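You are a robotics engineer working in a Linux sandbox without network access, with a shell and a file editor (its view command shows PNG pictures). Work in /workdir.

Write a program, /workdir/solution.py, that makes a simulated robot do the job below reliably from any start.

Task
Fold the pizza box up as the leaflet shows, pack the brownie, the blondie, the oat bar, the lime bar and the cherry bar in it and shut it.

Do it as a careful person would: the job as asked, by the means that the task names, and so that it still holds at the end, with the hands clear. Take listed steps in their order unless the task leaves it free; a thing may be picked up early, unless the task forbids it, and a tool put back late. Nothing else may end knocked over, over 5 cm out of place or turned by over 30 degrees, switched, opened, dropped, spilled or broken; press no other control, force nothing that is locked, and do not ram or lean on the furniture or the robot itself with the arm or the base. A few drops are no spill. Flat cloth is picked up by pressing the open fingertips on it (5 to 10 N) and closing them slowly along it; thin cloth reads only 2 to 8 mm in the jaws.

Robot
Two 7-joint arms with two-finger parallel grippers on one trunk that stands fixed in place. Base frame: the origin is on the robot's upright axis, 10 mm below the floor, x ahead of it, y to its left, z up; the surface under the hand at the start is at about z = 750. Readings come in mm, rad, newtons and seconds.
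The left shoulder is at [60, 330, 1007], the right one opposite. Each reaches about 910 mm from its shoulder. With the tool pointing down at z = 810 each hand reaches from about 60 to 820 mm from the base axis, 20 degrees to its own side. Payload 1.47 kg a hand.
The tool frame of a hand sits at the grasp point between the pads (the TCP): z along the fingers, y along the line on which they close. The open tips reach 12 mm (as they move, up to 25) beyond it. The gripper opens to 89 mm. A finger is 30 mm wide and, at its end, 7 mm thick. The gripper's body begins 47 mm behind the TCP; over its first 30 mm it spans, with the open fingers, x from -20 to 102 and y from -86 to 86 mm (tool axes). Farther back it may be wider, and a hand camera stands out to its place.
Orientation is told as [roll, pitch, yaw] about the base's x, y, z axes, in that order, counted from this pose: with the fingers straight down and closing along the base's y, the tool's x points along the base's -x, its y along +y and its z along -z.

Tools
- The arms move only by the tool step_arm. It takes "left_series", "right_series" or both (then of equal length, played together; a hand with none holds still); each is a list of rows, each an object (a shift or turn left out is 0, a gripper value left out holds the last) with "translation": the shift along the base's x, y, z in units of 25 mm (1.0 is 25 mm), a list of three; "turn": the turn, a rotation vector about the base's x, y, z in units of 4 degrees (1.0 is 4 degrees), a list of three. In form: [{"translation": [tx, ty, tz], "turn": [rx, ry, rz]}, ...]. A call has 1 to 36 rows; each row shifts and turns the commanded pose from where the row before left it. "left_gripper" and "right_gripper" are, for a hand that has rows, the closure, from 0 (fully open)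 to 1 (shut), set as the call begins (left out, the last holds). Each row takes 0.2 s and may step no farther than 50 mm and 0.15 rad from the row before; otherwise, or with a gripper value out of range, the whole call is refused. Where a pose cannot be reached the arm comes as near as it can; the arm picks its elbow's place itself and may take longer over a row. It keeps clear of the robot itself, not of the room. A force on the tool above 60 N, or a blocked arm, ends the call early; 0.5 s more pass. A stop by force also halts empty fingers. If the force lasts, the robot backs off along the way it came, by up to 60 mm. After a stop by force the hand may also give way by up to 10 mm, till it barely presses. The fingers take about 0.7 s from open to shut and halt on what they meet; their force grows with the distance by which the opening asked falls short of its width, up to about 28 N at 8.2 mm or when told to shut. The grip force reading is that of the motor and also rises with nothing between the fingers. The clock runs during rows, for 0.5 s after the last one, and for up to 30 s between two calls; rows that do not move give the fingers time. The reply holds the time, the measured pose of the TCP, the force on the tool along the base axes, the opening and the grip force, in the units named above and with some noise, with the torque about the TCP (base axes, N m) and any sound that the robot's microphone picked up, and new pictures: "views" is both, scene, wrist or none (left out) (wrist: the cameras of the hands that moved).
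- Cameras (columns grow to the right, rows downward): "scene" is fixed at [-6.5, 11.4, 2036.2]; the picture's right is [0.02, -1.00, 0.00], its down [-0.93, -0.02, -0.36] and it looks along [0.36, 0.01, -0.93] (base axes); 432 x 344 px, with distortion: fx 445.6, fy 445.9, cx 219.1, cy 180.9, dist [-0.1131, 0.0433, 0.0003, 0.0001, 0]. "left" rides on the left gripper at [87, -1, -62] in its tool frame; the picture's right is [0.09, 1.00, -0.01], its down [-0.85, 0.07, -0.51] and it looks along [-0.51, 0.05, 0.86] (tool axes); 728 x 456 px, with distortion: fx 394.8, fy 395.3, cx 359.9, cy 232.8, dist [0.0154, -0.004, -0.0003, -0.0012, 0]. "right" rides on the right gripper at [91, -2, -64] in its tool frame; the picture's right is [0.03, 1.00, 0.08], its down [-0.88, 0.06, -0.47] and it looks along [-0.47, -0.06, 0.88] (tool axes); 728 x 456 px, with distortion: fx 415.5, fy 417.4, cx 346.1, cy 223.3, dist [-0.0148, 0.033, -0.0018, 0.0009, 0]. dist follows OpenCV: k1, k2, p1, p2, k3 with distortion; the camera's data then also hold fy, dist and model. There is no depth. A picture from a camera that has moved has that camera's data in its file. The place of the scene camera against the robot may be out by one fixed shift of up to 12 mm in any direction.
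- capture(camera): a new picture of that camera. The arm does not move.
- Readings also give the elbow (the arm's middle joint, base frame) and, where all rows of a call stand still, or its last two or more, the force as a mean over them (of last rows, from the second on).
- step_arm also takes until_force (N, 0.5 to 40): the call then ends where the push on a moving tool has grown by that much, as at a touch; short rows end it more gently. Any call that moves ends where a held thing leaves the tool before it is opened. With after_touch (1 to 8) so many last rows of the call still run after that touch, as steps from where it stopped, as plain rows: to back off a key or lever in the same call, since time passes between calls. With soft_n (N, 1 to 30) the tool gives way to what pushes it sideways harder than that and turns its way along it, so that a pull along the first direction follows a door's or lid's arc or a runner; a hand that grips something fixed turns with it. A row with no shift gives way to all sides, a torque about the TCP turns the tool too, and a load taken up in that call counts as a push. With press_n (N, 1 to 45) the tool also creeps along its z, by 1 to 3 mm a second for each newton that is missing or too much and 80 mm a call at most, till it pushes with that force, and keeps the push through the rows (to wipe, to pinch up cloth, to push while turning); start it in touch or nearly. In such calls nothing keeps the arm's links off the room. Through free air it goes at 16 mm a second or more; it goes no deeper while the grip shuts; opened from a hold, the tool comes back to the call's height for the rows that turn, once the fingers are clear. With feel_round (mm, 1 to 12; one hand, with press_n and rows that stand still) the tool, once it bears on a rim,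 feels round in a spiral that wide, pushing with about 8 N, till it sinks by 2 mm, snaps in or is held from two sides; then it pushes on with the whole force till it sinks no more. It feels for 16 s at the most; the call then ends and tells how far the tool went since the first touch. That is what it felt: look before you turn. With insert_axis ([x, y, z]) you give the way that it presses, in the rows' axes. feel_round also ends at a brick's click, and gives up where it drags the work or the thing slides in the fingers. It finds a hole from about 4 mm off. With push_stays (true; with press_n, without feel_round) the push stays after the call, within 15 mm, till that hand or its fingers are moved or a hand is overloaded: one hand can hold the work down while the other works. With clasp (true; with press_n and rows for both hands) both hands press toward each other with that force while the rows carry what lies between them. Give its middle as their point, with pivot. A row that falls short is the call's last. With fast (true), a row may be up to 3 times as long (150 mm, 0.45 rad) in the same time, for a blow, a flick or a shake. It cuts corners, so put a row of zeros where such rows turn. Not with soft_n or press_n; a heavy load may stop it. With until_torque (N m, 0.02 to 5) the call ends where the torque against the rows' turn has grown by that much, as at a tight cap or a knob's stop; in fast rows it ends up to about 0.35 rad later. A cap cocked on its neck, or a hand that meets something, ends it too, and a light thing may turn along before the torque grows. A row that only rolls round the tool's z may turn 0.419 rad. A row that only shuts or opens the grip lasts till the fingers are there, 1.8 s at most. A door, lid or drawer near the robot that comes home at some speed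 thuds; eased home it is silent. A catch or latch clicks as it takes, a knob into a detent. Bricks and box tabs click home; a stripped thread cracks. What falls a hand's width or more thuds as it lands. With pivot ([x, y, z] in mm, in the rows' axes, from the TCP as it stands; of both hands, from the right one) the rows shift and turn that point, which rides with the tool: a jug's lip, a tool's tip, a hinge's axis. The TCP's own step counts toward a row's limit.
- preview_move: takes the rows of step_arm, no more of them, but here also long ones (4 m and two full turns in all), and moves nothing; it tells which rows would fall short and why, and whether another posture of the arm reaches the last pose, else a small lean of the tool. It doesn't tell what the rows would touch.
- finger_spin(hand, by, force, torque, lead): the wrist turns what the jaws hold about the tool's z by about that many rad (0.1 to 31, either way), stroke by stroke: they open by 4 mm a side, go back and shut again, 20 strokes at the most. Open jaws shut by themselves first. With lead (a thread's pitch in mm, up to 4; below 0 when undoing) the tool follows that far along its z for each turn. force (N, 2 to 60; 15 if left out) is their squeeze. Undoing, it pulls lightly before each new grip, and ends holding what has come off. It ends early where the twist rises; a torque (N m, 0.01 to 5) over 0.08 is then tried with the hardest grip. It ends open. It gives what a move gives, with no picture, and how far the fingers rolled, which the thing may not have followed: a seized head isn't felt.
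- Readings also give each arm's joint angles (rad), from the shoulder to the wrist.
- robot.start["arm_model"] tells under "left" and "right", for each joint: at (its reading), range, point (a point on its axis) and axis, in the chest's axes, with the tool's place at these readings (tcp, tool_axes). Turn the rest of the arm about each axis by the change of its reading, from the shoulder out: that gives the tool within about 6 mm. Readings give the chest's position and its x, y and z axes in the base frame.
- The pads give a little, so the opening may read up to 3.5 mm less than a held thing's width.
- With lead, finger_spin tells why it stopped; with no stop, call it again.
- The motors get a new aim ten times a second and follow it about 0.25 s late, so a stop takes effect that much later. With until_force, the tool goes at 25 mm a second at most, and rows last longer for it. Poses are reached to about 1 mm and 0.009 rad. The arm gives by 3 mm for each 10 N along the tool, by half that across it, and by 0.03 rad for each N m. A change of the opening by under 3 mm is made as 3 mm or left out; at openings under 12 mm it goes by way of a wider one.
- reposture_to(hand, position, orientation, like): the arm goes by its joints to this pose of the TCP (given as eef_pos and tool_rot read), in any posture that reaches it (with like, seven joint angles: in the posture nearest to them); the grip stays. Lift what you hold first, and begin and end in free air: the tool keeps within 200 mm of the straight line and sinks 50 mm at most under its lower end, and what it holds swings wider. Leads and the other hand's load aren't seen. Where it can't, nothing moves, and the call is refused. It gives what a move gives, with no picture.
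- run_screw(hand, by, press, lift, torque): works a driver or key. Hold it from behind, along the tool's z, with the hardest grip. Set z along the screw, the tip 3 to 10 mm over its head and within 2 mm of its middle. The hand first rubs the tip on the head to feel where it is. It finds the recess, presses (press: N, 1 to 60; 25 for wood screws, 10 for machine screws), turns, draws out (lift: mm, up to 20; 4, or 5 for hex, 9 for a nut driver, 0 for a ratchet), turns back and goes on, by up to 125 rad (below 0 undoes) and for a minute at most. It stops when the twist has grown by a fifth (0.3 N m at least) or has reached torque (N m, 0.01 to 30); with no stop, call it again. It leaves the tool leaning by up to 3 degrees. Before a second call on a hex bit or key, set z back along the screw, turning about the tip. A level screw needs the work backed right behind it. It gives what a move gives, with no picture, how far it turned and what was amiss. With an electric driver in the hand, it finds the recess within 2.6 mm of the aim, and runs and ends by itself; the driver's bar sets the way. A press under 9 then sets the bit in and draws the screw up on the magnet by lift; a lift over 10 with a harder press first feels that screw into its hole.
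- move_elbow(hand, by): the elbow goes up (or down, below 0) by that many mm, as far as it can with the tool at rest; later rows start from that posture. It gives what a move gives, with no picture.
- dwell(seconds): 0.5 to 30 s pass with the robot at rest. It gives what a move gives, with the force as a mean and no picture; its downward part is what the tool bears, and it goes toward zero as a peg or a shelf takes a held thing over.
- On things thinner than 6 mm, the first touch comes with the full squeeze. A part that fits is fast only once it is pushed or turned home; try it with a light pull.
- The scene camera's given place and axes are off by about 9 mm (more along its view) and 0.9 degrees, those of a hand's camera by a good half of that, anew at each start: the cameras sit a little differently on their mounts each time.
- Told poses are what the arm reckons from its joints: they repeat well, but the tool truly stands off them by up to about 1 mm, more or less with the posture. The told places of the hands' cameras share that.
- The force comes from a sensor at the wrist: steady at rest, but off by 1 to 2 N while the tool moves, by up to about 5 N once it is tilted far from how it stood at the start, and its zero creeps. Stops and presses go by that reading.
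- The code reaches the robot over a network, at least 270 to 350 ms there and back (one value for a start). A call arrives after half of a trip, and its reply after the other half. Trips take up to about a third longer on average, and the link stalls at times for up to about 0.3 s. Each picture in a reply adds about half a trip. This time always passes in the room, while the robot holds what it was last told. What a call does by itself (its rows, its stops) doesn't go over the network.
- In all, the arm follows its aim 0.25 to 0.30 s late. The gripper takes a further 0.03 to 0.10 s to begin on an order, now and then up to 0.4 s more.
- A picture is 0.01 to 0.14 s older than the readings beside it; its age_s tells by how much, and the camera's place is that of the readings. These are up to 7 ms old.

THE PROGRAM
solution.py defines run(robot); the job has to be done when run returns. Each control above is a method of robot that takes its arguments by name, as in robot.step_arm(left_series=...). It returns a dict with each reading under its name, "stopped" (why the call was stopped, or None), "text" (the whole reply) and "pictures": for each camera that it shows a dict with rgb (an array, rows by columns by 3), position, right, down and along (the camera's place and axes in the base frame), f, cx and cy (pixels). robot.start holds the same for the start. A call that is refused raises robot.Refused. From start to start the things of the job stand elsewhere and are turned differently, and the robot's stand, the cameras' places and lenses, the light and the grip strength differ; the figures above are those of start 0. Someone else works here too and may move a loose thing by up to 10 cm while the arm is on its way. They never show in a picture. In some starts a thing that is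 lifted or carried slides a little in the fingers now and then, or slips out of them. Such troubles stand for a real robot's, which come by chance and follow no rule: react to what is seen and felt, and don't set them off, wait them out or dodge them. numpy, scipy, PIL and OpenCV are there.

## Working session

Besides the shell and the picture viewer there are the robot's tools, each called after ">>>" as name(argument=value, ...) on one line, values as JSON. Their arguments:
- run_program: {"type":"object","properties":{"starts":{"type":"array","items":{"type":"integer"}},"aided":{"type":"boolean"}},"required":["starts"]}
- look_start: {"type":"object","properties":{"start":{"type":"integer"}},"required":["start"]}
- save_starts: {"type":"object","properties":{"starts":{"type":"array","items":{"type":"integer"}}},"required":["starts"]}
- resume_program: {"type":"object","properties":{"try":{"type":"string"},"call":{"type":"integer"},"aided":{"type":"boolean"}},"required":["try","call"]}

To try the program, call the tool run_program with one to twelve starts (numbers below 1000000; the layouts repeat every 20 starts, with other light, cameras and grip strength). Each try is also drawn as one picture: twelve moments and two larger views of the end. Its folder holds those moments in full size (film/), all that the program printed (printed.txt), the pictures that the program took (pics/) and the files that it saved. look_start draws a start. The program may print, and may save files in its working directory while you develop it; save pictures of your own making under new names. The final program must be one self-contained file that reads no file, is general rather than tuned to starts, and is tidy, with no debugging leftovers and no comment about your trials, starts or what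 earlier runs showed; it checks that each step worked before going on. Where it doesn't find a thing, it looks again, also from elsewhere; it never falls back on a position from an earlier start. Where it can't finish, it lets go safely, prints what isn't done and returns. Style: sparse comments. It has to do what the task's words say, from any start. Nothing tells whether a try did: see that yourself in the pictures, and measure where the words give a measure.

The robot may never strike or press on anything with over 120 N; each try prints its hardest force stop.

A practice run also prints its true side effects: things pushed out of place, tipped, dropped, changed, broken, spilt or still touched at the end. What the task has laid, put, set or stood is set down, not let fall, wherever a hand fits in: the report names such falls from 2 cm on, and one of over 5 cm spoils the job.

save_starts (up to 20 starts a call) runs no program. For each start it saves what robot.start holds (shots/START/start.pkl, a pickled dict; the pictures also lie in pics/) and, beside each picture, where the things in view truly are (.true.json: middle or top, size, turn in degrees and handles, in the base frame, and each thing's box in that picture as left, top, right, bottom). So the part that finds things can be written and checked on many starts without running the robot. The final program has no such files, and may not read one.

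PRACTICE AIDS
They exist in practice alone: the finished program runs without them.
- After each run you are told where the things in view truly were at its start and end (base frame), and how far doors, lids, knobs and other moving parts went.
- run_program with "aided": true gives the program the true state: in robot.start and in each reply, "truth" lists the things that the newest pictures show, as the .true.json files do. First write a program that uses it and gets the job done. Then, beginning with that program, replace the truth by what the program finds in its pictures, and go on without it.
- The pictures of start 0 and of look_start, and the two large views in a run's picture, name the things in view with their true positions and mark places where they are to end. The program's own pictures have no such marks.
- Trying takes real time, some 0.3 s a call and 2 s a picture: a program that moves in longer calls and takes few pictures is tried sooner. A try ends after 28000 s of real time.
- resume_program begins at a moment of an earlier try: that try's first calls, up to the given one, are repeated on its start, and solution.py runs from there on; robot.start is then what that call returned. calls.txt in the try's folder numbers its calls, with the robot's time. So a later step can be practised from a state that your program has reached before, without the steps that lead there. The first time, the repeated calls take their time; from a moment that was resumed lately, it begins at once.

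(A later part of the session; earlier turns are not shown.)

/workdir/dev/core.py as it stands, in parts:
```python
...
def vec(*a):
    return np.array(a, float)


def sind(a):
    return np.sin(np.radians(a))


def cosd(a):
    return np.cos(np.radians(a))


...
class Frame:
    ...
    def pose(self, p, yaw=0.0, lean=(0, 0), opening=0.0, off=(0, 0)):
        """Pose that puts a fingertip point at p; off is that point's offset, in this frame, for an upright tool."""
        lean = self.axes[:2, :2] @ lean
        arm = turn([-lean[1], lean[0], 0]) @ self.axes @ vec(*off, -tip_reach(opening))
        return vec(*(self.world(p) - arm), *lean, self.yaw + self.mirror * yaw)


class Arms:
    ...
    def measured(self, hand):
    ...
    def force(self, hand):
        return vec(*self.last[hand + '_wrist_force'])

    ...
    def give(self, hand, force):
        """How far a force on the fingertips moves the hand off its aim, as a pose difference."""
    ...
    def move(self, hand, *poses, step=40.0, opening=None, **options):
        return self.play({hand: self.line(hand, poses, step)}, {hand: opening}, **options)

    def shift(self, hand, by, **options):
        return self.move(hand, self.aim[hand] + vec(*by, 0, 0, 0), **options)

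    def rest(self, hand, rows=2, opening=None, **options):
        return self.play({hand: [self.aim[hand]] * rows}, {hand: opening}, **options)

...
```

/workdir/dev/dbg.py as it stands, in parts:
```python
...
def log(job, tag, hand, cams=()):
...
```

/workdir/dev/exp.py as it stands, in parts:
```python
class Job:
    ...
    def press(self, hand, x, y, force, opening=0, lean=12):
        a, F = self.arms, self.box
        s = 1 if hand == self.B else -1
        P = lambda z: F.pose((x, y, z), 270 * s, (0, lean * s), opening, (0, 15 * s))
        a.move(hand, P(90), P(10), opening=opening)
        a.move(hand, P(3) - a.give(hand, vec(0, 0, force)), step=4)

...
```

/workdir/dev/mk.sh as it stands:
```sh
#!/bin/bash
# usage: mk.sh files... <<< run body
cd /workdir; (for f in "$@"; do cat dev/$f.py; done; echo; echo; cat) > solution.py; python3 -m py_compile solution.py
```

View /workdir/start0/pics/000_scene.png

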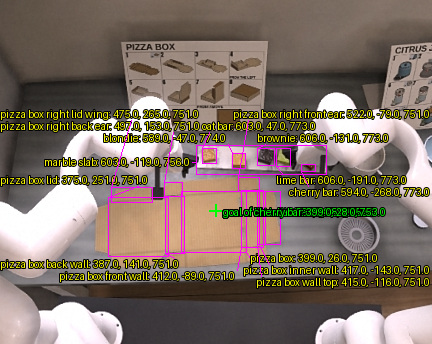

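```bash
cd /workdir && for r in 026 027 028; do echo "=== $r"; sed -n '/^def run/,$p' runs/${r}_start6/solution.py; cut -c1-230 runs/${r}_start6/printed.txt; done; cut -c1-230 runs/031_start6/printed.txt
```

```text
=== 026
def run(robot):
    j = Job(robot, 733); a = j.arms; A, B = j.A, j.B; F = j.box
    for s in (-1, 1):
        S = lambda x, z: F.pose((s * x, -70, z), -270, (0, 0), 0, (-s * 6, 0))
        a.move(A, S(112, 85), S(112, 34), S(85, 34), S(105, 34), S(105, 85), step=20)
    P = lambda y, z, lean=0: F.pose((0, y, z), -270, (0, lean), 0, (0, 15))
    a.move(A, P(-199, 85), P(-199, 8)); off = a.aim[A] - a.measured(A)
    a.move(A, P(-198, -1) + off)
    def arc(t, n, down=0):
        f = 3 * min(1, t / 9); L = 54
        return P(-139.5 - L * cosd(t) - 1.5 * sind(t), 1.5 + L * sind(t) - 1.5 * cosd(t), 2) + off - a.give(A, F.axes @ vec(0, -(n * cosd(t) + f * sind(t)), n * sind(t) - f * cosd(t) + down))
    a.move(A, arc(0, 0, 3), arc(0, 8, 3), arc(0, 15, 3), arc(0, 21, 2)); log(j, 'in', A)
    a.move(A, *[arc(t, 21) for t in range(0, 41, 8)], views='wrist'); log(j, 'up', A)
    a.move(A, arc(40, 8), P(-192, 30), P(-200, 20), step=8, views='wrist'); log(j, 'rel', A, [B])
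    w = 24
    Q = lambda y, z, lean=0, o=w / 2 + 6: F.pose((0, y, z), -180, (0, -lean), w, (0, o)) + off
    a.move(A, P(-203, 30), Q(-203, 30), Q(-197, 4), opening=w, views='both'); log(j, 'ready', A)
    for ts in ((8, 14, 22, 30), (40, 50, 60), (70, 80, 88)):
        a.move(A, *[Q(-91.5 - 101 * cosd(t), 101 * sind(t) - 9, min(t, 60) / 4) for t in ts], views='both'); log(j, 'raise%d' % ts[-1], A)
in t=82 [   0.4 -194.     1.4] F [-0.  -0.6 -0.1] o40.0 oth [ 0.7  0.2 -0.2]   
up t=84 [  -2.5 -184.9   32.7] F [-0.1  0.   0.1] o40.0 oth [ 0.9  0.3 -0.4] Ls=73.1 Rs=67.7 Lfe=86.2 Rfe=69.1 Lbe=157.3 box [-5. 18.] 3.9 
rel t=86 [  -1.2 -215.    19.8] F [ 0.1  0.2 -0.1] o40.0 oth [ 0.7  0.2 -0.1] Ls=73.1 Rs=67.7 Lfe=86.2 Rfe=69.1 Lbe=157.3 box [-5. 18.] 3.9 
ready t=91 [   1.2 -215.     3.9] F [ 0.2 -0.  -0.3] o24.0 oth [0.7 0.4 0. ] Ls=73.1 Rs=67.7 Lfe=86.2 Rfe=69.1 Lbe=157.4 box [-5. 18.] 3.9 
raise30 t=93 [   0.8 -195.9   40. ] F [ 0.3 -0.   0.1] o24.0 oth [ 0.8  0.5 -0.2] Ls=73.1 Rs=67.7 Lfe=86.2 Rfe=69.1 Lbe=157.3 box [-5. 18.] 3.9 
raise60 t=94 [   0.6 -158.8   74.5] F [ 0.2 -0.2  0.1] o24.0 oth [ 0.9  0.3 -0.2] Ls=73.1 Rs=67.7 Lfe=86.2 Rfe=69.1 Lbe=157.3 box [-5. 18.] 3.9 
raise88 t=96 [   0.5 -112.3   87.6] F [ 0.3 -0.2  0.3] o24.0 oth [0.9 0.3 0. ] Ls=73.1 Rs=67.7 Lfe=86.2 Rfe=69.1 Lbe=157.2 box [-5. 18.] 3.9 
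=== 027
def run(robot):
    j = Job(robot, 733); a = j.arms; A, B = j.A, j.B; F = j.box
    for s in (-1, 1):
        S = lambda x, z: F.pose((s * x, -70, z), -270, (0, 0), 0, (-s * 6, 0))
        a.move(A, S(112, 85), S(112, 34), S(85, 34), S(105, 34), S(105, 85), step=20)
    P = lambda y, z, lean=0: F.pose((0, y, z), -270, (0, lean), 0, (0, 15))
    a.move(A, P(-199, 85), P(-199, 8)); off = a.aim[A] - a.measured(A)
    a.move(A, P(-198, -1) + off)
    def arc(t, n, down=0):
        f = 3 * min(1, t / 9); L = 54
        return P(-139.5 - L * cosd(t) - 1.5 * sind(t), 1.5 + L * sind(t) - 1.5 * cosd(t), 2) + off - a.give(A, F.axes @ vec(0, -(n * cosd(t) + f * sind(t)), n * sind(t) - f * cosd(t) + down))
    a.move(A, arc(0, 0, 3), arc(0, 8, 3), arc(0, 15, 3), arc(0, 21, 2)); log(j, 'in', A)
    a.move(A, *[arc(t, 21) for t in range(0, 41, 8)], views='wrist'); log(j, 'up', A)
    a.move(A, arc(40, 8), P(-192, 30), P(-200, 20), step=8, views='wrist'); log(j, 'rel', A, [B])
    w = 24
    Q = lambda y, z, lean=0, o=w / 2 + 6: F.pose((0, y, z), -180, (0, -lean), w, (0, o)) + off
    a.move(A, P(-203, 30), Q(-203, 30), Q(-197, 4), opening=w, views='both'); log(j, 'ready', A)
    for ts in ((8, 14, 22, 30), (40, 50, 60), (70, 80, 88)):
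        a.move(A, *[Q(-91.5 - 101 * cosd(t), 101 * sind(t) - 9, min(t, 60) / 4) for t in ts], views='both'); log(j, 'raise%d' % ts[-1], A)
in t=106 [   0.6 -202.5    0. ] F [  0.6 -13.3   0.9] o0.0 oth [-1.5 -0.8 15.5]   
up t=108 [  -1.8 -189.4   32.5] F [-0.3 -7.8  2.4] o0.0 oth [-1.5 -0.5 15.3] Ls=86.6 Rs=82.6 Lfe=86.3 Lbe=83.7 Rbe=81.9 fw=3.9 wt=23.6 iw=16.0 box [0.2 5.2] 0.5 
rel t=110 [  -0.1 -214.5   20.4] F [-0.  -0.1  0.1] o0.0 oth [-1.5 -0.3 15.2] Ls=86.6 Rs=82.6 Lfe=86.3 Lbe=83.7 Rbe=81.9 wt=7.3 iw=2.3 box [0.2 5.2] 0.5 
ready t=114 [   0.6 -214.     5.1] F [-0.2 -0.1  0. ] o24.0 oth [-1.1 -1.  15. ] Ls=86.6 Rs=82.6 Lfe=86.3 Lbe=83.7 Rbe=81.9 wt=7.3 iw=2.3 box [0.2 5.2] 0.5 
raise30 t=116 [   0.3 -195.7   40.3] F [ 0.3 -0.   0.1] o24.0 oth [-0.9 -0.5 14.9] Ls=86.6 Rs=82.6 Rfe=83.2 Lbe=83.7 Rbe=81.9 wt=7.3 iw=2.3 box [0.2 5.2] 0.5 
raise60 t=118 [   0.8 -157.9   75.2] F [ 0.3 -0.1  0.1] o24.0 oth [-1.3 -0.7 15.3] Ls=86.6 Rs=82.6 Rfe=83.2 Lbe=83.7 Rbe=81.9 wt=7.3 iw=2.3 box [0.2 5.2] 0.5 
raise88 t=120 [   0.3 -111.3   88.2] F [0.2 0.1 0.1] o24.0 oth [-0.8 -0.9 14.9] Ls=86.6 Lfe=86.3 Rfe=83.2 Lbe=83.7 Rbe=81.9 wt=7.3 iw=2.3 box [0.2 5.4] 0.3 
=== 028
def run(robot):
    j = Job(robot, 733); a = j.arms; A, B = j.A, j.B; F = j.box
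    for i in range(6):
        r = robot.dwell(seconds=4); print(r['time_s'], r['left_wrist_force'])
    for s in (-1, 1):
        S = lambda x, z: F.pose((s * x, -70, z), -270, (0, 0), 0, (-s * 6, 0))
        a.move(A, S(112, 85), S(112, 34), S(85, 34), S(105, 34), S(105, 85), step=20); log(j, 'side', B)
    print(a.last['text'][-600:])
    P = lambda y, z, lean=0: F.pose((0, y, z), -270, (0, lean), 0, (0, 15))
    a.move(A, P(-199, 85), P(-199, 8)); log(j, 'down', B)
    a.move(A, P(-199, 8)); log(j, 'down', B)
    j.up(B, 25)
95.1 [-0.2, -2.8, 37.8]
100.0 [-0.4, -2.7, 38.0]
104.8 [-0.4, -2.8, 38.0]
109.7 [-0.2, -2.7, 38.0]
114.5 [-0.4, -2.6, 38.2]
119.3 [-0.6, -2.6, 38.2]
side t=124 [-3.4 55.   4.5] F [-0.5 -2.4 37.9] o44.8 oth [ 0.1  0.1 -0.1]   
side t=130 [-6.4 56.  -1.9] F [ 1.5 -3.2 25.8] o47.5 oth [-0.2 -0.3 -0.3]   
asp_force: 10.1
left_joint angles: [0.709, 0.414, -0.093, 2.217, 0.457, 0.459, 1.792]
left_elbow: [188.9, 226.1, 1254.0]
right_eef_pos: [573.9, -94.5, 842.7]
right_tool_rot: [-0.001, 0.002, 1.581]
right_wrist_force: [-0.2, -0.3, -0.3]
right_torque: [0.04, -0.02, -0.01]
right_opening: 0.0
right_grasp_force: 19.2
right_joint angles: [0.812, 0.496, -0.436, 1.799, 0.255, 0.902, 1.824]
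right_elbow: [201.1, -213.9, 1242.0]
right joints allow a turn about the tool's z of: [1.571, -5.585]
chest position: [-0.4, -0.2, 1007.1]
chest axes: [[1.0, 0.0, 0.0004], [0.0, 1.0, 0.0001], [-0.0004, -0.0001, 1.0]]
down t=132 [-10.1  58.2  -9.3] F [ 0.1 -3.2 15.2] o50.0 oth [0.1 0.1 0.1]   
down t=133 [-10.1  58.3  -9.4] F [-0.  -3.3 15.3] o50.0 oth [-0.1 -0.1  0.1]   
ready t=120 [   0.4 -215.9    1.5] F [ 0.2 -0.  -0.1] o52.1 oth [-2.6 -0.1 42.5] Ls=86.6 Rs=82.6 Rfe=83.3 Lbe=83.7 Rbe=82.0 iw=15.4 box [0. 0.] 0.0 
raise30 t=122 [   0.1 -189.    39.8] F [-1.1 -2.6  0.1] o52.1 oth [-2.6  0.6 43. ] Ls=86.6 Rs=82.6 Rfe=83.3 Lbe=83.7 Rbe=82.0 fw=9.8 wt=11.4 iw=33.8 box [0. 0.] 0.0 
raise60 t=124 [   0.1 -154.    74.4] F [-0.2 -2.6  0.8] o52.4 oth [-2.7  0.4 43. ] Ls=86.6 Rs=82.6 Rfe=83.3 Lbe=83.7 Rbe=82.0 fw=38.9 wt=12.1 iw=33.3 box [0. 0.] 0.0 
raise90 t=125 [   0.2 -106.6   87.1] F [-0.4 -1.8  1.5] o52.4 oth [-2.6  0.4 42.5] Ls=86.4 Lfe=87.5 Rfe=86.1 Lbe=83.7 Rbe=82.0 fw=73.0 wt=11.2 iw=31.9 box [ 0.2 -0.1] -0.1 
psi45 t=127 [  0.2 -79.2  83.8] F [-0.3 -2.4  1.1] o52.4 oth [-2.6  0.7 42.6] Ls=86.3 Lfe=90.2 Rfe=91.2 Lbe=83.7 Rbe=82.0 fw=90.6 wt=12.0 iw=32.0 box [ 0.2 -0.1] -0.1 
psi65 t=128 [  0.6 -71.   75. ] F [-1.5 -1.7  3.3] o52.4 oth [-2.6  0.4 42.9] Ls=86.3 Lfe=90.4 Rfe=92.0 Lbe=83.7 Rbe=82.0 fw=90.6 wt=19.0 iw=42.2 box [ 0.2 -0.1] -0.1 
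spun t=133 [  2.4 -86.8  69.8] F [ 1.4 -0.4  2.8] o52.4 oth [-2.4  0.6 42.9] Ls=86.3 Lfe=90.4 Rfe=92.0 Lbe=83.7 Rbe=82.0 fw=90.5 wt=19.3 iw=41.7 box [ 0.2 -0.1] -0.1 
lean t=135 [  1.3 -78.7  48.1] F [ 1.3 -1.1  4.3] o52.9 oth [-2.5  0.9 43. ] Ls=86.3 Lfe=90.7 Rfe=92.7 Lbe=83.7 Rbe=82.0 fw=90.6 wt=24.9 iw=55.9 box [ 0.2 -0.1] -0.1 
psi88 t=136 [  0.6 -74.3  50.3] F [-0.2 -1.2  3.1] o42.9 oth [-2.4  0.7 43.2] Ls=86.3 Lfe=90.4 Rfe=92.5 Lbe=83.7 Rbe=82.0 fw=90.5 wt=24.1 iw=58.3 box [ 0.2 -0.1] -0.1 
psi110 t=138 [  0.2 -74.4  40.8] F [-0.1 -0.1  3.7] o38.3 oth [-2.3  0.6 42.9] Ls=86.3 Lfe=90.5 Rfe=92.7 Lbe=83.7 Rbe=82.0 fw=90.5 wt=25.3 iw=79.5 box [ 0.2 -0.1] -0.1 
psi130 t=139 [  1.2 -76.   37.6] F [-1.9 -0.1  9.5] o32.7 oth [-2.4  0.6 42.9] Ls=86.2 Lfe=90.5 Rfe=91.8 Lbe=83.7 Rbe=82.0 fw=90.5 wt=22.8 iw=94.6 box [ 0.2 -0.1] -0.1 
psi145 t=141 [  1.4 -78.9  33.7] F [-2.5  0.  11.5] o28.9 oth [-2.2  0.8 43. ] Ls=86.2 Lfe=89.5 Rfe=89.5 Lbe=83.7 Rbe=82.0 fw=89.1 wt=23.4 iw=107.2 box [ 0.2 -0.1] -0.1 
psi158 t=142 [  1.4 -80.6  31.6] F [-2.3  2.5 11. ] o24.8 oth [-2.3  0.7 43.2] Ls=86.2 Lfe=89.5 Rfe=89.5 Lbe=83.7 Rbe=82.0 fw=89.3 wt=26.9 iw=113.8 box [ 0.2 -0.1] -0.1 
```

```bash
cd /workdir && dev/mk.sh core dbg exp <<'EOF'
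def run(robot):
    j = Job(robot, 733); a = j.arms; A, B = j.A, j.B; F = j.box
    a.shift(B, (0, 0, 50)); a.aim[B] = a.measured(B)
    j.press(B, 0, 65, 35)
    for s in (-1, 1):
        S = lambda x, z: F.pose((s * x, -70, z), -270, (0, 0), 0, (-s * 6, 0))
        a.move(A, S(112, 85), S(112, 34), S(85, 34), S(105, 34), S(105, 85), step=20)
    w = 40
    P = lambda y, z, lean=0: F.pose((0, y, z), -270, (0, lean), w, (0, 15))
    a.move(A, P(-199, 85), P(-199, 8), opening=w); a.aim[A] = a.measured(A)
    a.move(A, P(-198, -1))
    def arc(t, n, down=0):
        f = 2 * min(1, t / 9); L = 100.5
        return P(-91.5 - L * cosd(t) - 1.5 * sind(t), 1.5 + L * sind(t) - 1.5 * cosd(t), 2) - a.give(A, F.axes @ vec(0, -(n * cosd(t) + f * sind(t)), n * sind(t) - f * cosd(t) + down))
    a.move(A, arc(0, 0, 3), arc(0, 6, 3), arc(0, 12, 2)); log(j, 'in', A)
    for ts, n in (((0, 2, 4, 6), 12), ((8, 10, 12), 12), ((15, 18), 9), ((22, 26), 6), ((30, 35), 4)):
        a.move(A, *[arc(t, n) for t in ts], views='wrist'); log(j, 'up%d' % ts[-1], A)
    for ts in ((40, 50, 60), (70, 80, 90)):
        a.move(A, *[P(-91.5 - 94 * cosd(t), 94 * sind(t) - 7) for t in ts], views='wrist'); log(j, 'raise%d' % ts[-1], A)
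    C = lambda p, r: (-91.5 + r * sind(p) - 1.5 * cosd(p), 49.5 + r * cosd(p) + 1.5 * sind(p))
    a.move(A, P(-95, 67), views='wrist'); log(j, 'low', A)
    for ps in ((15, 30), (45, 60), (75, 90), (100, 110)):
        a.move(A, *[P(*C(p, 17)) - a.give(A, F.axes @ vec(0, -cosd(p), sind(p)) * 9) for p in ps], views='wrist'); log(j, 'psi%d' % ps[-1], A)
EOF
```

```text
(no output)
```

>>> resume_program(try="025_start6", call=39, aided=true)

```text
start 6: the program ran to its end; ended at 131 s after 23 calls; force stops 0; side effects: bake box is still touched; bake box left front ear is still touched; picture: runs/036_start6/film.png
truly, at the start (base frame, mm): pizza box middle [460.0, -27.0, 734.0], turned 0.0 degrees; brownie middle [668.0, -16.0, 755.0], turned -3.0 degrees; pizza box inside top [460.0, -25.0, 736.0], turned 0.0 degrees; blondie middle [692.0, -168.0, 755.0], turned 16.0 degrees; oat bar middle [666.0, 146.0, 755.0], turned 142.0 degrees; lime bar middle [681.0, 62.0, 756.0], turned 172.0 degrees; cherry bar middle [694.0, -77.0, 756.0], turned 20.0 degrees; pizza box right lid wing middle [563.0, 202.0, 734.0], turned to 0.0 degrees (shut 90.0, open 0.0); pizza box lid middle [462.0, 199.0, 734.0], turned to 0.0 degrees (shut 90.0, open 0.0); pizza box right back ear middle [572.0, 87.0, 734.0], turned to 0.0 degrees (shut 90.0, open 0.0); pizza box back wall middle [461.0, 89.0, 734.0], turned to -0.0 degrees (shut 90.0, open 0.0); pizza box lid flap middle [463.0, 305.0, 734.0], turned to 0.0 degrees (shut 90.0, open 0.0); pizza box left lid wing middle [362.0, 203.0, 734.0], turned to 0.0 degrees (shut 90.0, open 0.0); pizza box inner wall middle [459.0, -197.0, 734.0], turned to 0.0 degrees (shut 90.0, open 0.0); pizza box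 left back ear middle [351.0, 89.0, 734.0], turned to 0.0 degrees (shut 90.0, open 0.0); pizza box wall top middle [459.0, -170.0, 734.0], turned to -0.0 degrees (shut 90.0, open 0.0)
truly, at the end (base frame, mm): pizza box middle [462.0, -25.0, 734.0], turned 0.0 degrees; brownie middle [668.0, -16.0, 755.0], turned -3.0 degrees; pizza box inside top [462.0, -23.0, 736.0], turned 0.0 degrees; blondie middle [692.0, -168.0, 755.0], turned 16.0 degrees; oat bar middle [666.0, 146.0, 755.0], turned 142.0 degrees; lime bar middle [681.0, 62.0, 756.0], turned 172.0 degrees; cherry bar middle [694.0, -77.0, 756.0], turned 20.0 degrees; pizza box front wall middle [463.0, -141.0, 734.0], turned to 0.9 degrees (shut 90.0, open 0.0); pizza box back wall middle [461.0, 91.0, 734.0], turned to 0.0 degrees (shut 90.0, open 0.0); pizza box left front ear middle [404.0, -116.0, 760.0], turned to 85.5 degrees (shut 90.0, open 0.0); pizza box left back ear middle [400.0, 66.0, 760.0], turned to 83.7 degrees (shut 90.0, open 0.0); pizza box right front ear middle [524.0, -116.0, 762.0], turned to 83.3 degrees (shut 90.0, open 0.0); pizza box right back ear middle [525.0, 67.0, 761.0], turned to 82.0 degrees (shut 90.0, open 0.0); pizza box wall top middle [463.0, -168.0, 735.0], turned to -0.5 degrees (shut 90.0, open 0.0); pizza box inner wall middle [464.0, -195.0, 735.0], turned to -0.2 degrees (shut 90.0, open 0.0); pizza box left side middle [374.0, -26.0, 758.0], turned to 86.7 degrees (shut 90.0, open 0.0)
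truly, parts that move: pizza box right lid wing turns from 90 (shut) to 0 (open) degrees: 0 at the start, 0 to 0 on the way, 0 at the end; pizza box lid turns from 90 (shut) to 0 (open) degrees: 0 at the start, 0 to 0 on the way, -0 at the end; pizza box right back ear turns from 90 (shut) to 0 (open) degrees: 0 at the start, 0 to 82 on the way, 82 at the end; pizza box back wall turns from 90 (shut) to 0 (open) degrees: -0 at the start, -0 to -0 on the way, 0 at the end; pizza box lid flap turns from 90 (shut) to 0 (open) degrees: 0 at the start, 0 to 0 on the way, 0 at the end; pizza box left lid wing turns from 90 (shut) to 0 (open) degrees: 0 at the start, 0 to 0 on the way, 0 at the end; pizza box inner wall turns from 90 (shut) to 0 (open) degrees: 0 at the start, -0.2 to 9.2 on the way, -0.2 at the end; pizza box left back ear turns from 90 (shut) to 0 (open) degrees: 0 at the start, 0 to 83.7 on the way, 83.7 at the end
in t=112 [  -0.4 -207.2    0.6] F [ -0.1 -14.7   3.8] o40.0 oth [-1.8  0.3 34.6]   
up6 t=114 [  -0.2 -205.8   10.7] F [ -1.2 -11.9   0.5] o40.0 oth [-1.7  0.8 34.8] Ls=86.6 Rs=82.6 Rfe=83.3 Lbe=83.7 Rbe=82.0 fw=2.6 wt=3.4 iw=3.0 box [0.  0.2] 0.0 
up12 t=115 [  -0.3 -203.3   21.9] F [ -0.3 -11.5   1.5] o40.0 oth [-1.7  0.8 34.6] Ls=86.6 Rs=82.6 Rfe=83.3 Lbe=83.7 Rbe=82.0 fw=4.4 wt=8.4 iw=7.9 box [0.  0.4] 0.2 
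up18 t=117 [  -0.4 -200.7   31.5] F [ 0.  -7.7  1.3] o40.0 oth [-2.1  1.3 35.1] Ls=86.6 Rs=82.6 Rfe=83.3 Lbe=83.7 Rbe=82.0 fw=9.2 wt=9.5 iw=8.6 box [0.  0.6] 0.2 
up26 t=118 [  -0.4 -195.9   43.7] F [-0.2 -4.5  0.2] o40.0 oth [-1.8  1.2 34.9] Ls=86.6 Rs=82.6 Rfe=83.3 Lbe=83.7 Rbe=82.0 fw=16.1 wt=10.4 iw=9.2 box [0.  0.6] 0.2 
up35 t=120 [   0.6 -186.5   58.9] F [ 0.1 -0.1 -0.3] o40.0 oth [-2.   0.9 34.8] Ls=86.6 Rs=82.6 Rfe=83.3 Lbe=83.7 Rbe=82.0 fw=0.9 box [0.  0.6] 0.2 
raise60 t=122 [  -0.2 -153.1   73.9] F [-0.1 -0.1 -0.1] o40.0 oth [-1.8  0.9 34.8] Ls=86.6 Rs=82.6 Rfe=83.3 Lbe=83.7 Rbe=82.0 fw=0.9 box [0.  0.6] 0.2 
raise90 t=124 [  -0.  -106.3   86.4] F [-0.1 -0.2 -0.1] o40.0 oth [-1.9  0.8 34.7] Ls=86.6 Rs=82.6 Lfe=86.3 Rfe=83.3 Lbe=83.7 Rbe=82.0 fw=0.9 box [0.  0.6] 0.2 
low t=125 [   0.3 -110.    66.1] F [0.  0.1 0.1] o40.0 oth [-1.8  0.9 34.6] Ls=86.6 Lfe=86.3 Rfe=83.3 Lbe=83.7 Rbe=82.0 fw=0.9 box [-0.1  0.6] 0.1 
psi30 t=127 [ -1.5 -94.9  63.1] F [-0.2  0.   0.2] o40.0 oth [-1.9  1.  34.9] Ls=86.6 Rs=82.6 Lfe=86.3 Rfe=83.3 Lbe=83.7 Rbe=82.0 fw=0.9 box [0.  0.6] 0.2 
psi60 t=128 [ -2.2 -90.8  55.2] F [-0.  -0.3  0.1] o40.0 oth [-1.8  0.9 35.2] Ls=86.6 Rs=82.6 Lfe=86.3 Rfe=83.3 Lbe=83.7 Rbe=82.0 fw=0.9 box [0.  0.6] 0.2 
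psi90 t=130 [ -2.5 -91.1  45.5] F [0.  0.1 0. ] o40.0 oth [-2.1  1.2 35.4] Ls=86.6 Lfe=86.3 Rfe=83.3 Lbe=83.7 Rbe=82.0 fw=0.9 box [-0.1  0.6] 0.1 
psi110 t=131 [ -2.1 -94.2  39.7] F [ 0.8 -0.2  0.5] o39.7 oth [-1.7  1.1 35. ] Ls=86.7 Lfe=85.6 Rfe=83.3 Lbe=83.7 Rbe=82.0 fw=0.9 box [-0.1  0.6] 0.1
```

```bash
cd /workdir && cat runs/036_start6/calls.txt | sed -n 38,52p | cut -c1-150; dev/mk.sh core dbg exp <<'EOF'
def run(robot):
    j = Job(robot, 733); a = j.arms; A, B = j.A, j.B; F = j.box
    a.shift(B, (0, 0, 50)); a.aim[B] = a.measured(B)
    j.press(B, 0, 65, 35)
    for s in (-1, 1):
        S = lambda x, z: F.pose((s * x, -70, z), -270, (0, 0), 0, (-s * 6, 0))
        a.move(A, S(112, 85), S(112, 34), S(85, 34), S(105, 34), S(105, 85), step=20)
    w = 40
    P = lambda y, z, lean=0: F.pose((0, y, z), -270, (0, -lean), w, (0, 15))
    a.move(A, P(-199, 85), P(-199, 8), opening=w); a.aim[A] = a.measured(A)
    a.move(A, P(-198, -1, -2))
    def arc(t, n, down=0, lag=0):
        f = 2 * min(1, t / 9); L = 100.5; lean = min(t - 2, 15)
        return P(-91.5 - L * cosd(t) - 1.5 * sind(t) + lag * sind(lean), 1.5 + L * sind(t) - 1.5 * cosd(t) - lag * cosd(lean), lean) - a.give(A, F.axes @ vec(0, -(n * cosd(t) + f * sind(t)), n * sind(t) - f * cosd(t) + down))
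    a.move(A, arc(0, 0, 3), arc(0, 6, 3), arc(0, 12, 2)); log(j, 'in', A)
    for ts, n in (((0, 2, 4, 6, 8, 10, 12), 12), ((14, 16, 18), 12), ((21, 24), 9), ((27, 30), 6), ((35, 40), 3), ((50, 60), 1), ((70, 80, 90), 0)):
        a.move(A, *[arc(t, n, 0, np.clip((t - 16) / 2, 0, 10)) for t in ts], views='wrist'); log(j, 'up%d' % ts[-1], A)
    C = lambda p, r: (-91.5 + r * sind(p) - 1.5 * cosd(p), 49.5 + r * cosd(p) + 1.5 * sind(p))
    a.move(A, P(-93, 67), step=6, views='wrist'); log(j, 'low', A)
    for ps in ((15, 30), (45, 60), (75, 90), (100, 110)):
        a.move(A, *[P(*C(p, 17)) - a.give(A, F.axes @ vec(0, -cosd(p), sind(p)) * 9) for p in ps], views='wrist'); log(j, 'psi%d' % ps[-1], A)
EOF
```

```text
38 88.0 s capture
39 88.6 s capture
40 89.2 s capture
41 89.7 s capture
42 90.1 s capture
43 91.9 s step_arm
44 93.8 s step_arm
45 96.4 s step_arm
46 101.3 s step_arm
47 106.4 s step_arm
48 109.4 s step_arm
49 110.6 s step_arm
50 112.2 s step_arm
51 113.8 s step_arm
52 115.4 s step_arm
```

>>> resume_program(try="025_start6", call=39, aided=true)

```text
start 6: the program ran to its end; ended at 131 s after 23 calls; force stops 0; side effects: bake box is still touched; picture: runs/037_start6/film.png
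truly, at the start (base frame, mm): pizza box middle [460.0, -27.0, 734.0], turned 0.0 degrees; brownie middle [668.0, -16.0, 755.0], turned -3.0 degrees; pizza box inside top [460.0, -25.0, 736.0], turned 0.0 degrees; blondie middle [692.0, -168.0, 755.0], turned 16.0 degrees; oat bar middle [666.0, 146.0, 755.0], turned 142.0 degrees; lime bar middle [681.0, 62.0, 756.0], turned 172.0 degrees; cherry bar middle [694.0, -77.0, 756.0], turned 20.0 degrees; pizza box right lid wing middle [563.0, 202.0, 734.0], turned to 0.0 degrees (shut 90.0, open 0.0); pizza box lid middle [462.0, 199.0, 734.0], turned to 0.0 degrees (shut 90.0, open 0.0); pizza box right back ear middle [572.0, 87.0, 734.0], turned to 0.0 degrees (shut 90.0, open 0.0); pizza box back wall middle [461.0, 89.0, 734.0], turned to -0.0 degrees (shut 90.0, open 0.0); pizza box lid flap middle [463.0, 305.0, 734.0], turned to 0.0 degrees (shut 90.0, open 0.0); pizza box left lid wing middle [362.0, 203.0, 734.0], turned to 0.0 degrees (shut 90.0, open 0.0); pizza box inner wall middle [459.0, -197.0, 734.0], turned to 0.0 degrees (shut 90.0, open 0.0); pizza box left back ear middle [351.0, 89.0, 734.0], turned to 0.0 degrees (shut 90.0, open 0.0); pizza box wall top middle [459.0, -170.0, 734.0], turned to -0.0 degrees (shut 90.0, open 0.0)
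truly, at the end (base frame, mm): pizza box middle [462.0, -25.0, 734.0], turned 0.0 degrees; brownie middle [668.0, -16.0, 755.0], turned -3.0 degrees; pizza box inside top [462.0, -24.0, 736.0], turned 0.0 degrees; blondie middle [692.0, -168.0, 755.0], turned 16.0 degrees; oat bar middle [666.0, 146.0, 755.0], turned 142.0 degrees; lime bar middle [681.0, 62.0, 756.0], turned 172.0 degrees; cherry bar middle [694.0, -77.0, 756.0], turned 20.0 degrees; pizza box back wall middle [462.0, 90.0, 734.0], turned to 0.0 degrees (shut 90.0, open 0.0); pizza box front wall middle [463.0, -141.0, 734.0], turned to 0.8 degrees (shut 90.0, open 0.0); pizza box left back ear middle [401.0, 66.0, 760.0], turned to 83.7 degrees (shut 90.0, open 0.0); pizza box left front ear middle [404.0, -116.0, 760.0], turned to 86.3 degrees (shut 90.0, open 0.0); pizza box right front ear middle [523.0, -117.0, 762.0], turned to 83.3 degrees (shut 90.0, open 0.0); pizza box right back ear middle [525.0, 67.0, 761.0], turned to 82.0 degrees (shut 90.0, open 0.0); pizza box wall top middle [463.0, -168.0, 735.0], turned to -0.3 degrees (shut 90.0, open 0.0); pizza box inner wall middle [463.0, -195.0, 735.0], turned to -0.2 degrees (shut 90.0, open 0.0); pizza box left side middle [374.0, -26.0, 758.0], turned to 86.6 degrees (shut 90.0, open 0.0)
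truly, parts that move: pizza box right lid wing turns from 90 (shut) to 0 (open) degrees: 0 at the start, 0 to 0 on the way, 0 at the end; pizza box lid turns from 90 (shut) to 0 (open) degrees: 0 at the start, 0 to 0 on the way, -0 at the end; pizza box right back ear turns from 90 (shut) to 0 (open) degrees: 0 at the start, 0 to 82 on the way, 82 at the end; pizza box back wall turns from 90 (shut) to 0 (open) degrees: -0 at the start, -0 to -0 on the way, 0 at the end; pizza box lid flap turns from 90 (shut) to 0 (open) degrees: 0 at the start, 0 to 0 on the way, 0 at the end; pizza box left lid wing turns from 90 (shut) to 0 (open) degrees: 0 at the start, 0 to 0 on the way, 0 at the end; pizza box inner wall turns from 90 (shut) to 0 (open) degrees: 0 at the start, -0.2 to 12.5 on the way, -0.2 at the end; pizza box left back ear turns from 90 (shut) to 0 (open) degrees: 0 at the start, 0 to 83.7 on the way, 83.7 at the end
in t=112 [   0.2 -207.3    0.5] F [ -0.6 -14.2   3.4] o40.0 oth [-3.1  0.  35.1]   
up12 t=114 [   0.8 -203.5   18.2] F [ -1.5 -11.9   2. ] o40.0 oth [-3.3  0.5 35.8] Ls=86.6 Rs=82.6 Rfe=83.3 Lbe=83.7 Rbe=82.0 fw=3.8 wt=8.6 iw=8.1 box [-0.6  0.2] -0.2 
up18 t=116 [   0.6 -199.8   26.5] F [ 0.9 -9.4  1.9] o40.0 oth [-3.5  0.7 35.2] Ls=86.6 Rs=82.6 Rfe=83.3 Lbe=83.7 Rbe=82.0 fw=6.2 wt=11.8 iw=11.2 box [-0.4  0.2] -0.3 
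up24 t=117 [   0.4 -197.2   32.9] F [ 0.7 -8.8  2.1] o40.0 oth [-3.3  0.5 35.4] Ls=86.6 Rs=82.6 Rfe=83.3 Lbe=83.7 Rbe=82.0 fw=8.7 wt=13.3 iw=12.5 box [0.  0.2] -0.3 
up30 t=119 [  -0.6 -188.4   39.1] F [ 0.2 -0.   0. ] o40.0 oth [-3.2  1.6 35.9] Ls=86.6 Rs=82.6 Rfe=83.3 Lbe=83.7 Rbe=82.0 fw=0.8 box [0.  0.2] -0.3 
up40 t=120 [  -0.1 -178.6   51.6] F [-0.  -0.1  0.1] o40.0 oth [-3.1  1.4 35.4] Ls=86.6 Rs=82.6 Rfe=83.3 Lbe=83.7 Rbe=82.0 fw=0.8 box [0.  0.2] -0.3 
up60 t=122 [   0.5 -153.3   75.1] F [ 0.1 -0.3 -0.1] o40.0 oth [-2.9  1.4 35.1] Ls=86.6 Rs=82.6 Rfe=83.3 Lbe=83.7 Rbe=82.0 fw=0.8 box [0.  0.2] -0.3 
up90 t=123 [  -0.3 -103.1   88.7] F [-0.  -0.2 -0.1] o40.0 oth [-3.1  1.2 35.9] Ls=86.6 Rs=82.6 Lfe=86.3 Rfe=83.3 Lbe=83.7 Rbe=82.0 fw=0.8 box [0.  0.2] -0.3 
low t=125 [   0.  -107.6   66.9] F [ 0.1 -0.1 -0.4] o40.0 oth [-3.   1.  35.7] Ls=86.6 Lfe=86.3 Rfe=83.3 Lbe=83.7 Rbe=82.0 fw=0.8 box [-0.1  0.1] -0.4 
psi30 t=127 [ -1.5 -94.3  63.7] F [-0.2  0.1 -0.1] o40.0 oth [-3.1  1.5 35.7] Ls=86.6 Rs=82.6 Lfe=86.3 Rfe=83.3 Lbe=83.7 Rbe=82.0 fw=0.8 box [0.  0.2] -0.3 
psi60 t=128 [ -2.7 -91.1  55.1] F [-0.2 -0.2 -0.2] o40.0 oth [-3.1  1.4 35.8] Ls=86.6 Rs=82.6 Lfe=86.3 Rfe=83.3 Lbe=83.7 Rbe=82.0 fw=0.8 box [0.2 0.2] -0.2 
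psi90 t=130 [ -2.3 -90.8  46.1] F [-0.1 -0.3  0.1] o40.0 oth [-3.   1.4 35.7] Ls=86.6 Lfe=86.3 Rfe=83.3 Lbe=83.7 Rbe=82.0 fw=0.8 box [0.2 0.2] -0.1 
psi110 t=131 [ -2.1 -94.   39.5] F [0.  0.1 0.2] o40.0 oth [-3.   1.5 36. ] Ls=86.6 Lfe=86.3 Rfe=83.3 Lbe=83.7 Rbe=82.0 fw=0.8 box [0.2 0.2] -0.1
```

```bash
cd /workdir
dev/mk.sh core dbg exp <<'EOF'
def run(robot):
    j = Job(robot, 733); a = j.arms; A, B = j.A, j.B; F = j.box
    Q = lambda y, z, lean=0, w=0: F.pose((0, y, z), -180, (0, -lean), w, (0, w / 2 + 6))
    a.move(A, Q(-212, 25), Q(-199, 5, 15), opening=0, views='wrist'); log(j, 'ready', A)
    for ts in ((7, 10, 16, 22, 30), (40, 50, 60), (70, 80, 90)):
        a.move(A, *[Q(-91.5 - 94 * cosd(t), 94 * sind(t) - 7, 15) for t in ts], views='wrist'); log(j, 'raise%d' % ts[-1], A)
    C = lambda p, r: (-91.5 + r * sind(p), 49.5 + r * cosd(p))
    a.move(A, Q(-92, 65, 10), step=6, views='wrist'); log(j, 'low', A)
    for ps in ((15, 30), (45, 60), (70, 80)):
        a.move(A, *[Q(*C(p, 15), 5) - a.give(A, F.axes @ vec(0, -cosd(p), sind(p)) * 10) for p in ps], views='wrist'); log(j, 'psi%d' % ps[-1], A)
    for f in (15, 25, 35):
        a.move(A, Q(-79, 51) - a.give(A, vec(0, 0, f)), step=3, views='wrist'); log(j, 'press%d' % f, A)
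    a.move(A, Q(-77, 56), Q(-60, 60), step=5, views='wrist'); log(j, 'out', A)
    for w in (17, 34, 50):
        a.move(A, Q(-57, 60, 0, w), opening=w, views='wrist'); log(j, 'open', A)
    a.move(A, Q(-55, 58, 15, 50), Q(-55, 54, 25, 50), views='wrist'); log(j, 'lean', A)
    def S(p, lean):
        y, z = -84.8 + 32 * sind(p) - 1.5 * cosd(p), 50 + 32 * cosd(p) + 1.5 * sind(p); w = (y + 93.5) / cosd(lean)
        return F.pose((0, y, z), -180, (0, -lean), w, (0, w / 2)), w
    for p, lean in ((95, 25), (115, 18), (130, 12), (145, 6), (158, 0), (170, 0), (180, 0)):
        pose, w = S(p, lean)
        a.move(A, pose, opening=w, step=4, views='wrist'); log(j, 'psi%d' % p, A)
        if a.force(A)[2] > 20: break
    a.rest(A, opening=0, views='wrist'); log(j, 'shut', A)
    a.rest(A, opening=30, views='both'); log(j, 'open', A)
EOF
```

```text
(no output)
```

>>> resume_program(try="029_start6", call=52, aided=true)

```text
start 6: the program ran to its end; ended at 165 s after 28 calls; force stops 0; side effects: bake box is still touched; picture: runs/038_start6/film.png
truly, at the start (base frame, mm): pizza box middle [460.0, -27.0, 734.0], turned 0.0 degrees; brownie middle [668.0, -16.0, 755.0], turned -3.0 degrees; pizza box inside top [460.0, -25.0, 736.0], turned 0.0 degrees; blondie middle [692.0, -168.0, 755.0], turned 16.0 degrees; oat bar middle [666.0, 146.0, 755.0], turned 142.0 degrees; lime bar middle [681.0, 62.0, 756.0], turned 172.0 degrees; cherry bar middle [694.0, -77.0, 756.0], turned 20.0 degrees; pizza box right lid wing middle [563.0, 202.0, 734.0], turned to 0.0 degrees (shut 90.0, open 0.0); pizza box lid middle [462.0, 199.0, 734.0], turned to 0.0 degrees (shut 90.0, open 0.0); pizza box right back ear middle [572.0, 87.0, 734.0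], turned to 0.0 degrees (shut 90.0, open 0.0); pizza box back wall middle [461.0, 89.0, 734.0], turned to -0.0 degrees (shut 90.0, open 0.0); pizza box lid flap middle [463.0, 305.0, 734.0], turned to 0.0 degrees (shut 90.0, open 0.0); pizza box left lid wing middle [362.0, 203.0, 734.0], turned to 0.0 degrees (shut 90.0, open 0.0); pizza box inner wall middle [459.0, -197.0, 734.0], turned to 0.0 degrees (shut 90.0, open 0.0); pizza box left back ear middle [351.0, 89.0, 734.0], turned to 0.0 degrees (shut 90.0, open 0.0); pizza box wall top middle [459.0, -170.0, 734.0], turned to -0.0 degrees (shut 90.0, open 0.0)
truly, at the end (base frame, mm): pizza box middle [463.0, -25.0, 734.0], turned 1.0 degrees; brownie middle [668.0, -16.0, 755.0], turned -3.0 degrees; pizza box inside top [463.0, -23.0, 736.0], turned 1.0 degrees; blondie middle [692.0, -168.0, 755.0], turned 16.0 degrees; oat bar middle [666.0, 146.0, 755.0], turned 142.0 degrees; lime bar middle [681.0, 62.0, 756.0], turned 172.0 degrees; cherry bar middle [694.0, -77.0, 756.0], turned 20.0 degrees; pizza box front wall middle [464.0, -141.0, 734.0], turned to -0.0 degrees (shut 90.0, open 0.0); pizza box left front ear middle [405.0, -116.0, 760.0], turned to 86.3 degrees (shut 90.0, open 0.0); pizza box right front ear middle [524.0, -116.0, 762.0], turned to 83.3 degrees (shut 90.0, open 0.0); pizza box back wall middle [461.0, 91.0, 734.0], turned to 0.0 degrees (shut 90.0, open 0.0); pizza box wall top middle [464.0, -168.0, 734.0], turned to 1.2 degrees (shut 90.0, open 0.0); pizza box left back ear middle [401.0, 66.0, 760.0], turned to 83.7 degrees (shut 90.0, open 0.0); pizza box right back ear middle [525.0, 68.0, 761.0], turned to 82.0 degrees (shut 90.0, open 0.0); pizza box inner wall middle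 [464.0, -194.0, 741.0], turned to 16.0 degrees (shut 90.0, open 0.0); pizza box left side middle [375.0, -26.0, 758.0], turned to 86.6 degrees (shut 90.0, open 0.0)
truly, parts that move: pizza box right lid wing turns from 90 (shut) to 0 (open) degrees: 0 at the start, 0 to 0 on the way, 0 at the end; pizza box lid turns from 90 (shut) to 0 (open) degrees: 0 at the start, 0 to 0 on the way, 0 at the end; pizza box right back ear turns from 90 (shut) to 0 (open) degrees: 0 at the start, 0 to 82 on the way, 82 at the end; pizza box back wall turns from 90 (shut) to 0 (open) degrees: -0 at the start, -0 to -0 on the way, 0 at the end; pizza box lid flap turns from 90 (shut) to 0 (open) degrees: 0 at the start, 0 to 0 on the way, 0 at the end; pizza box left lid wing turns from 90 (shut) to 0 (open) degrees: 0 at the start, 0 to 0 on the way, 0 at the end; pizza box inner wall turns from 90 (shut) to 0 (open) degrees: 0 at the start, 0 to 16 on the way, 16 at the end; pizza box left back ear turns from 90 (shut) to 0 (open) degrees: 0 at the start, 0 to 83.7 on the way, 83.7 at the end
.  -89.4  34.7] F [-0.3  0.2  0. ] o0.0 oth [-2.5  0.6 43.1] Ls=86.6 Lfe=86.3 Rfe=83.3 Lbe=83.7 Rbe=82.0 wt=1.2 iw=16.0 box [ 0.2 -0.1] -0.1 
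press35 t=140 [-10.2 -91.1  29.4] F [-0.1  0.1  0.1] o0.0 oth [-2.4  0.6 42.7] Ls=86.6 Lfe=86.3 Rfe=83.3 Lbe=83.7 Rbe=82.0 wt=1.2 iw=16.0 box [ 0.2 -0.1] -0.1 
out t=143 [  1.1 -65.8  59.1] F [-0.1 -0.1 -0.2] o0.0 oth [-2.3  0.6 42.9] Ls=86.6 Rs=82.6 Lfe=86.3 Rfe=83.3 Lbe=83.7 Rbe=82.0 wt=1.2 box [ 0.2 -0. ] 0.0 
open t=144 [  0.6 -71.6  58.9] F [-0.1 -0.2 -0.1] o16.7 oth [-2.4  0.8 43. ] Ls=86.6 Rs=82.6 Lfe=86.3 Rfe=83.3 Lbe=83.7 Rbe=82.0 wt=1.2 box [ 0.2 -0. ] 0.0 
open t=146 [  0.7 -80.1  59.1] F [0.  0.1 0.1] o34.0 oth [-2.5  0.7 43.1] Ls=86.6 Rs=82.6 Lfe=86.3 Rfe=83.3 Lbe=83.7 Rbe=82.0 wt=1.2 box [ 0.2 -0. ] 0.0 
open t=147 [  0.5 -88.3  59.4] F [-0.1  0.1  0. ] o50.0 oth [-2.3  0.8 43.1] Ls=86.6 Rs=82.6 Lfe=86.3 Rfe=83.3 Lbe=83.7 Rbe=82.0 wt=1.2 box [ 0.2 -0. ] 0.0 
lean t=149 [  1.2 -82.6  40.5] F [-0.  -0.1  0.4] o50.0 oth [-2.6  1.3 43.6] Ls=86.6 Lfe=86.3 Rfe=83.3 Lbe=83.7 Rbe=82.0 wt=1.2 iw=16.0 box [ 0.2 -0.1] -0.1 
psi95 t=151 [  1.6 -73.6  39. ] F [ 0.6 -0.1  0.4] o44.8 oth [-2.5  0.8 42.7] Ls=86.6 Lfe=86.3 Rfe=83.3 Lbe=83.7 Rbe=82.0 wt=1.2 iw=16.0 box [ 0.2 -0.1] -0.1 
psi115 t=152 [  0.9 -74.7  30.8] F [-0.1 -0.1  0.3] o40.0 oth [-2.5  1.  43.2] Ls=86.6 Lfe=86.3 Rfe=83.3 Lbe=83.7 Rbe=82.0 wt=1.2 iw=16.0 box [ 0.5 -0. ] 0.2 
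psi130 t=154 [  0.9 -77.1  26.2] F [-0.2  0.   0.2] o34.8 oth [-2.2  0.7 42.6] Ls=86.6 Lfe=86.3 Rfe=83.3 Lbe=83.7 Rbe=82.0 wt=1.2 iw=16.0 box [ 0.5 -0. ] 0.2 
psi145 t=156 [  0.9 -79.7  22.4] F [0.1 0.2 0.1] o28.1 oth [-2.3  0.8 42.8] Ls=86.6 Lfe=86.3 Rfe=83.3 Lbe=83.7 Rbe=82.0 wt=1.2 iw=16.0 box [ 0.5 -0. ] 0.2 
psi158 t=157 [  1.1 -83.1  20.2] F [0.1 0.1 0.2] o21.9 oth [-2.3  0.6 42.9] Ls=86.6 Lfe=86.3 Rfe=83.3 Lbe=83.7 Rbe=82.0 wt=1.2 iw=16.0 box [ 0.5 -0. ] 0.2 
psi170 t=159 [  0.8 -86.4  18.5] F [0.  0.1 0.1] o15.9 oth [-2.3  0.8 43. ] Ls=86.6 Lfe=86.3 Rfe=83.3 Lbe=83.7 Rbe=82.0 wt=1.2 iw=16.0 box [ 0.5 -0. ] 0.2 
psi180 t=161 [  0.8 -89.4  17.1] F [-0.1  0.1  0. ] o10.0 oth [-2.3  0.8 43. ] Ls=86.6 Lfe=86.3 Rfe=83.3 Lbe=83.7 Rbe=82.0 wt=1.2 iw=16.0 box [ 0.5 -0. ] 0.2 
shut t=162 [  0.9 -89.2  18.3] F [ 0.   0.1 -0.1] o0.0 oth [-2.3  1.  42.9] Ls=86.6 Lfe=86.3 Rfe=83.3 Lbe=83.7 Rbe=82.0 wt=1.2 iw=16.0 box [ 0.5 -0. ] 0.2 
open t=164 [  0.9 -88.7  17.5] F [-0.1  0.1  0. ] o30.0 oth [-2.3  0.8 43.1] Ls=86.6 Lfe=86.3 Rfe=83.3 Lbe=83.7 Rbe=82.0 wt=1.2 iw=16.0 box [ 0.5 -0. ] 0.2
```

```bash
cd /workdir && head -6 runs/038_start6/printed.txt | cut -c1-330
```

```text
ready t=122 [   0.8 -204.5    2.5] F [ 0.2 -0.2  0.1] o0.0 oth [-2.7  0.6 42.6] Ls=86.6 Rs=82.6 Rfe=83.3 Lbe=83.7 Rbe=82.0 iw=15.4 box [0. 0.] 0.0 
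raise30 t=124 [   0.4 -178.3   37.2] F [-0.3 -0.3  0. ] o0.0 oth [-2.8  0.5 43. ] Ls=86.6 Rs=82.6 Rfe=83.3 Lbe=83.7 Rbe=82.0 wt=1.2 iw=16.0 box [ 0.2 -0. ] 0.0 
raise60 t=127 [   0.8 -145.    71.9] F [ 0.2 -0.   0. ] o0.0 oth [-2.7  0.6 43. ] Ls=86.6 Rs=82.6 Rfe=83.3 Lbe=83.7 Rbe=82.0 wt=1.2 iw=16.0 box [ 0.2 -0. ] 0.0 
raise90 t=128 [  0.3 -97.4  84.7] F [ 0.4 -0.1  0.3] o0.0 oth [-2.6  0.3 43.3] Ls=86.6 Rs=82.6 Lfe=86.3 Rfe=83.3 Lbe=83.7 Rbe=82.0 wt=1.2 box [ 0.2 -0. ] 0.0 
low t=130 [  0.9 -98.2  62.7] F [ 0.1 -0.1  0.2] o0.0 oth [-2.5  0.6 43.4] Ls=86.6 Lfe=86.3 Rfe=83.3 Lbe=83.7 Rbe=82.0 wt=1.2 iw=16.0 box [ 0.2 -0.1] -0.1 
psi30 t=132 [ -0.9 -85.8  59. ] F [ 0.2 -0.  -0.2] o0.0 oth [-2.3  0.5 42.6] Ls=86.6 Rs=82.6 Lfe=86.3 Rfe=83.3 Lbe=83.7 Rbe=82.0 wt=1.2 box [ 0.2 -0. ] 0.0 
```

```bash
cd /workdir && python3 - <<'EOF'
s=open('solution.py').read()
s=s.replace("""    for ts in ((7, 10, 16, 22, 30), (40, 50, 60), (70, 80, 90)):
        a.move(A, *[Q(-91.5 - 94 * cosd(t), 94 * sind(t) - 7, 15) for t in ts], views='wrist'); log(j, 'raise%d' % ts[-1], A)
""","""    for ts in ((5,), (10, 16, 22, 30), (40, 50, 60), (70, 80, 90)):
        a.move(A, *[Q(-91.5 - 85 * cosd(t), 80 * sind(t), 15) for t in ts], step=8, views='wrist'); T = log(j, 'raise%d' % ts[-1], A)
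    if abs(a.force(A)[1]) < 1: return
""")
open('solution.py','w').write(s)
EOF
```

```text
(no output)
```

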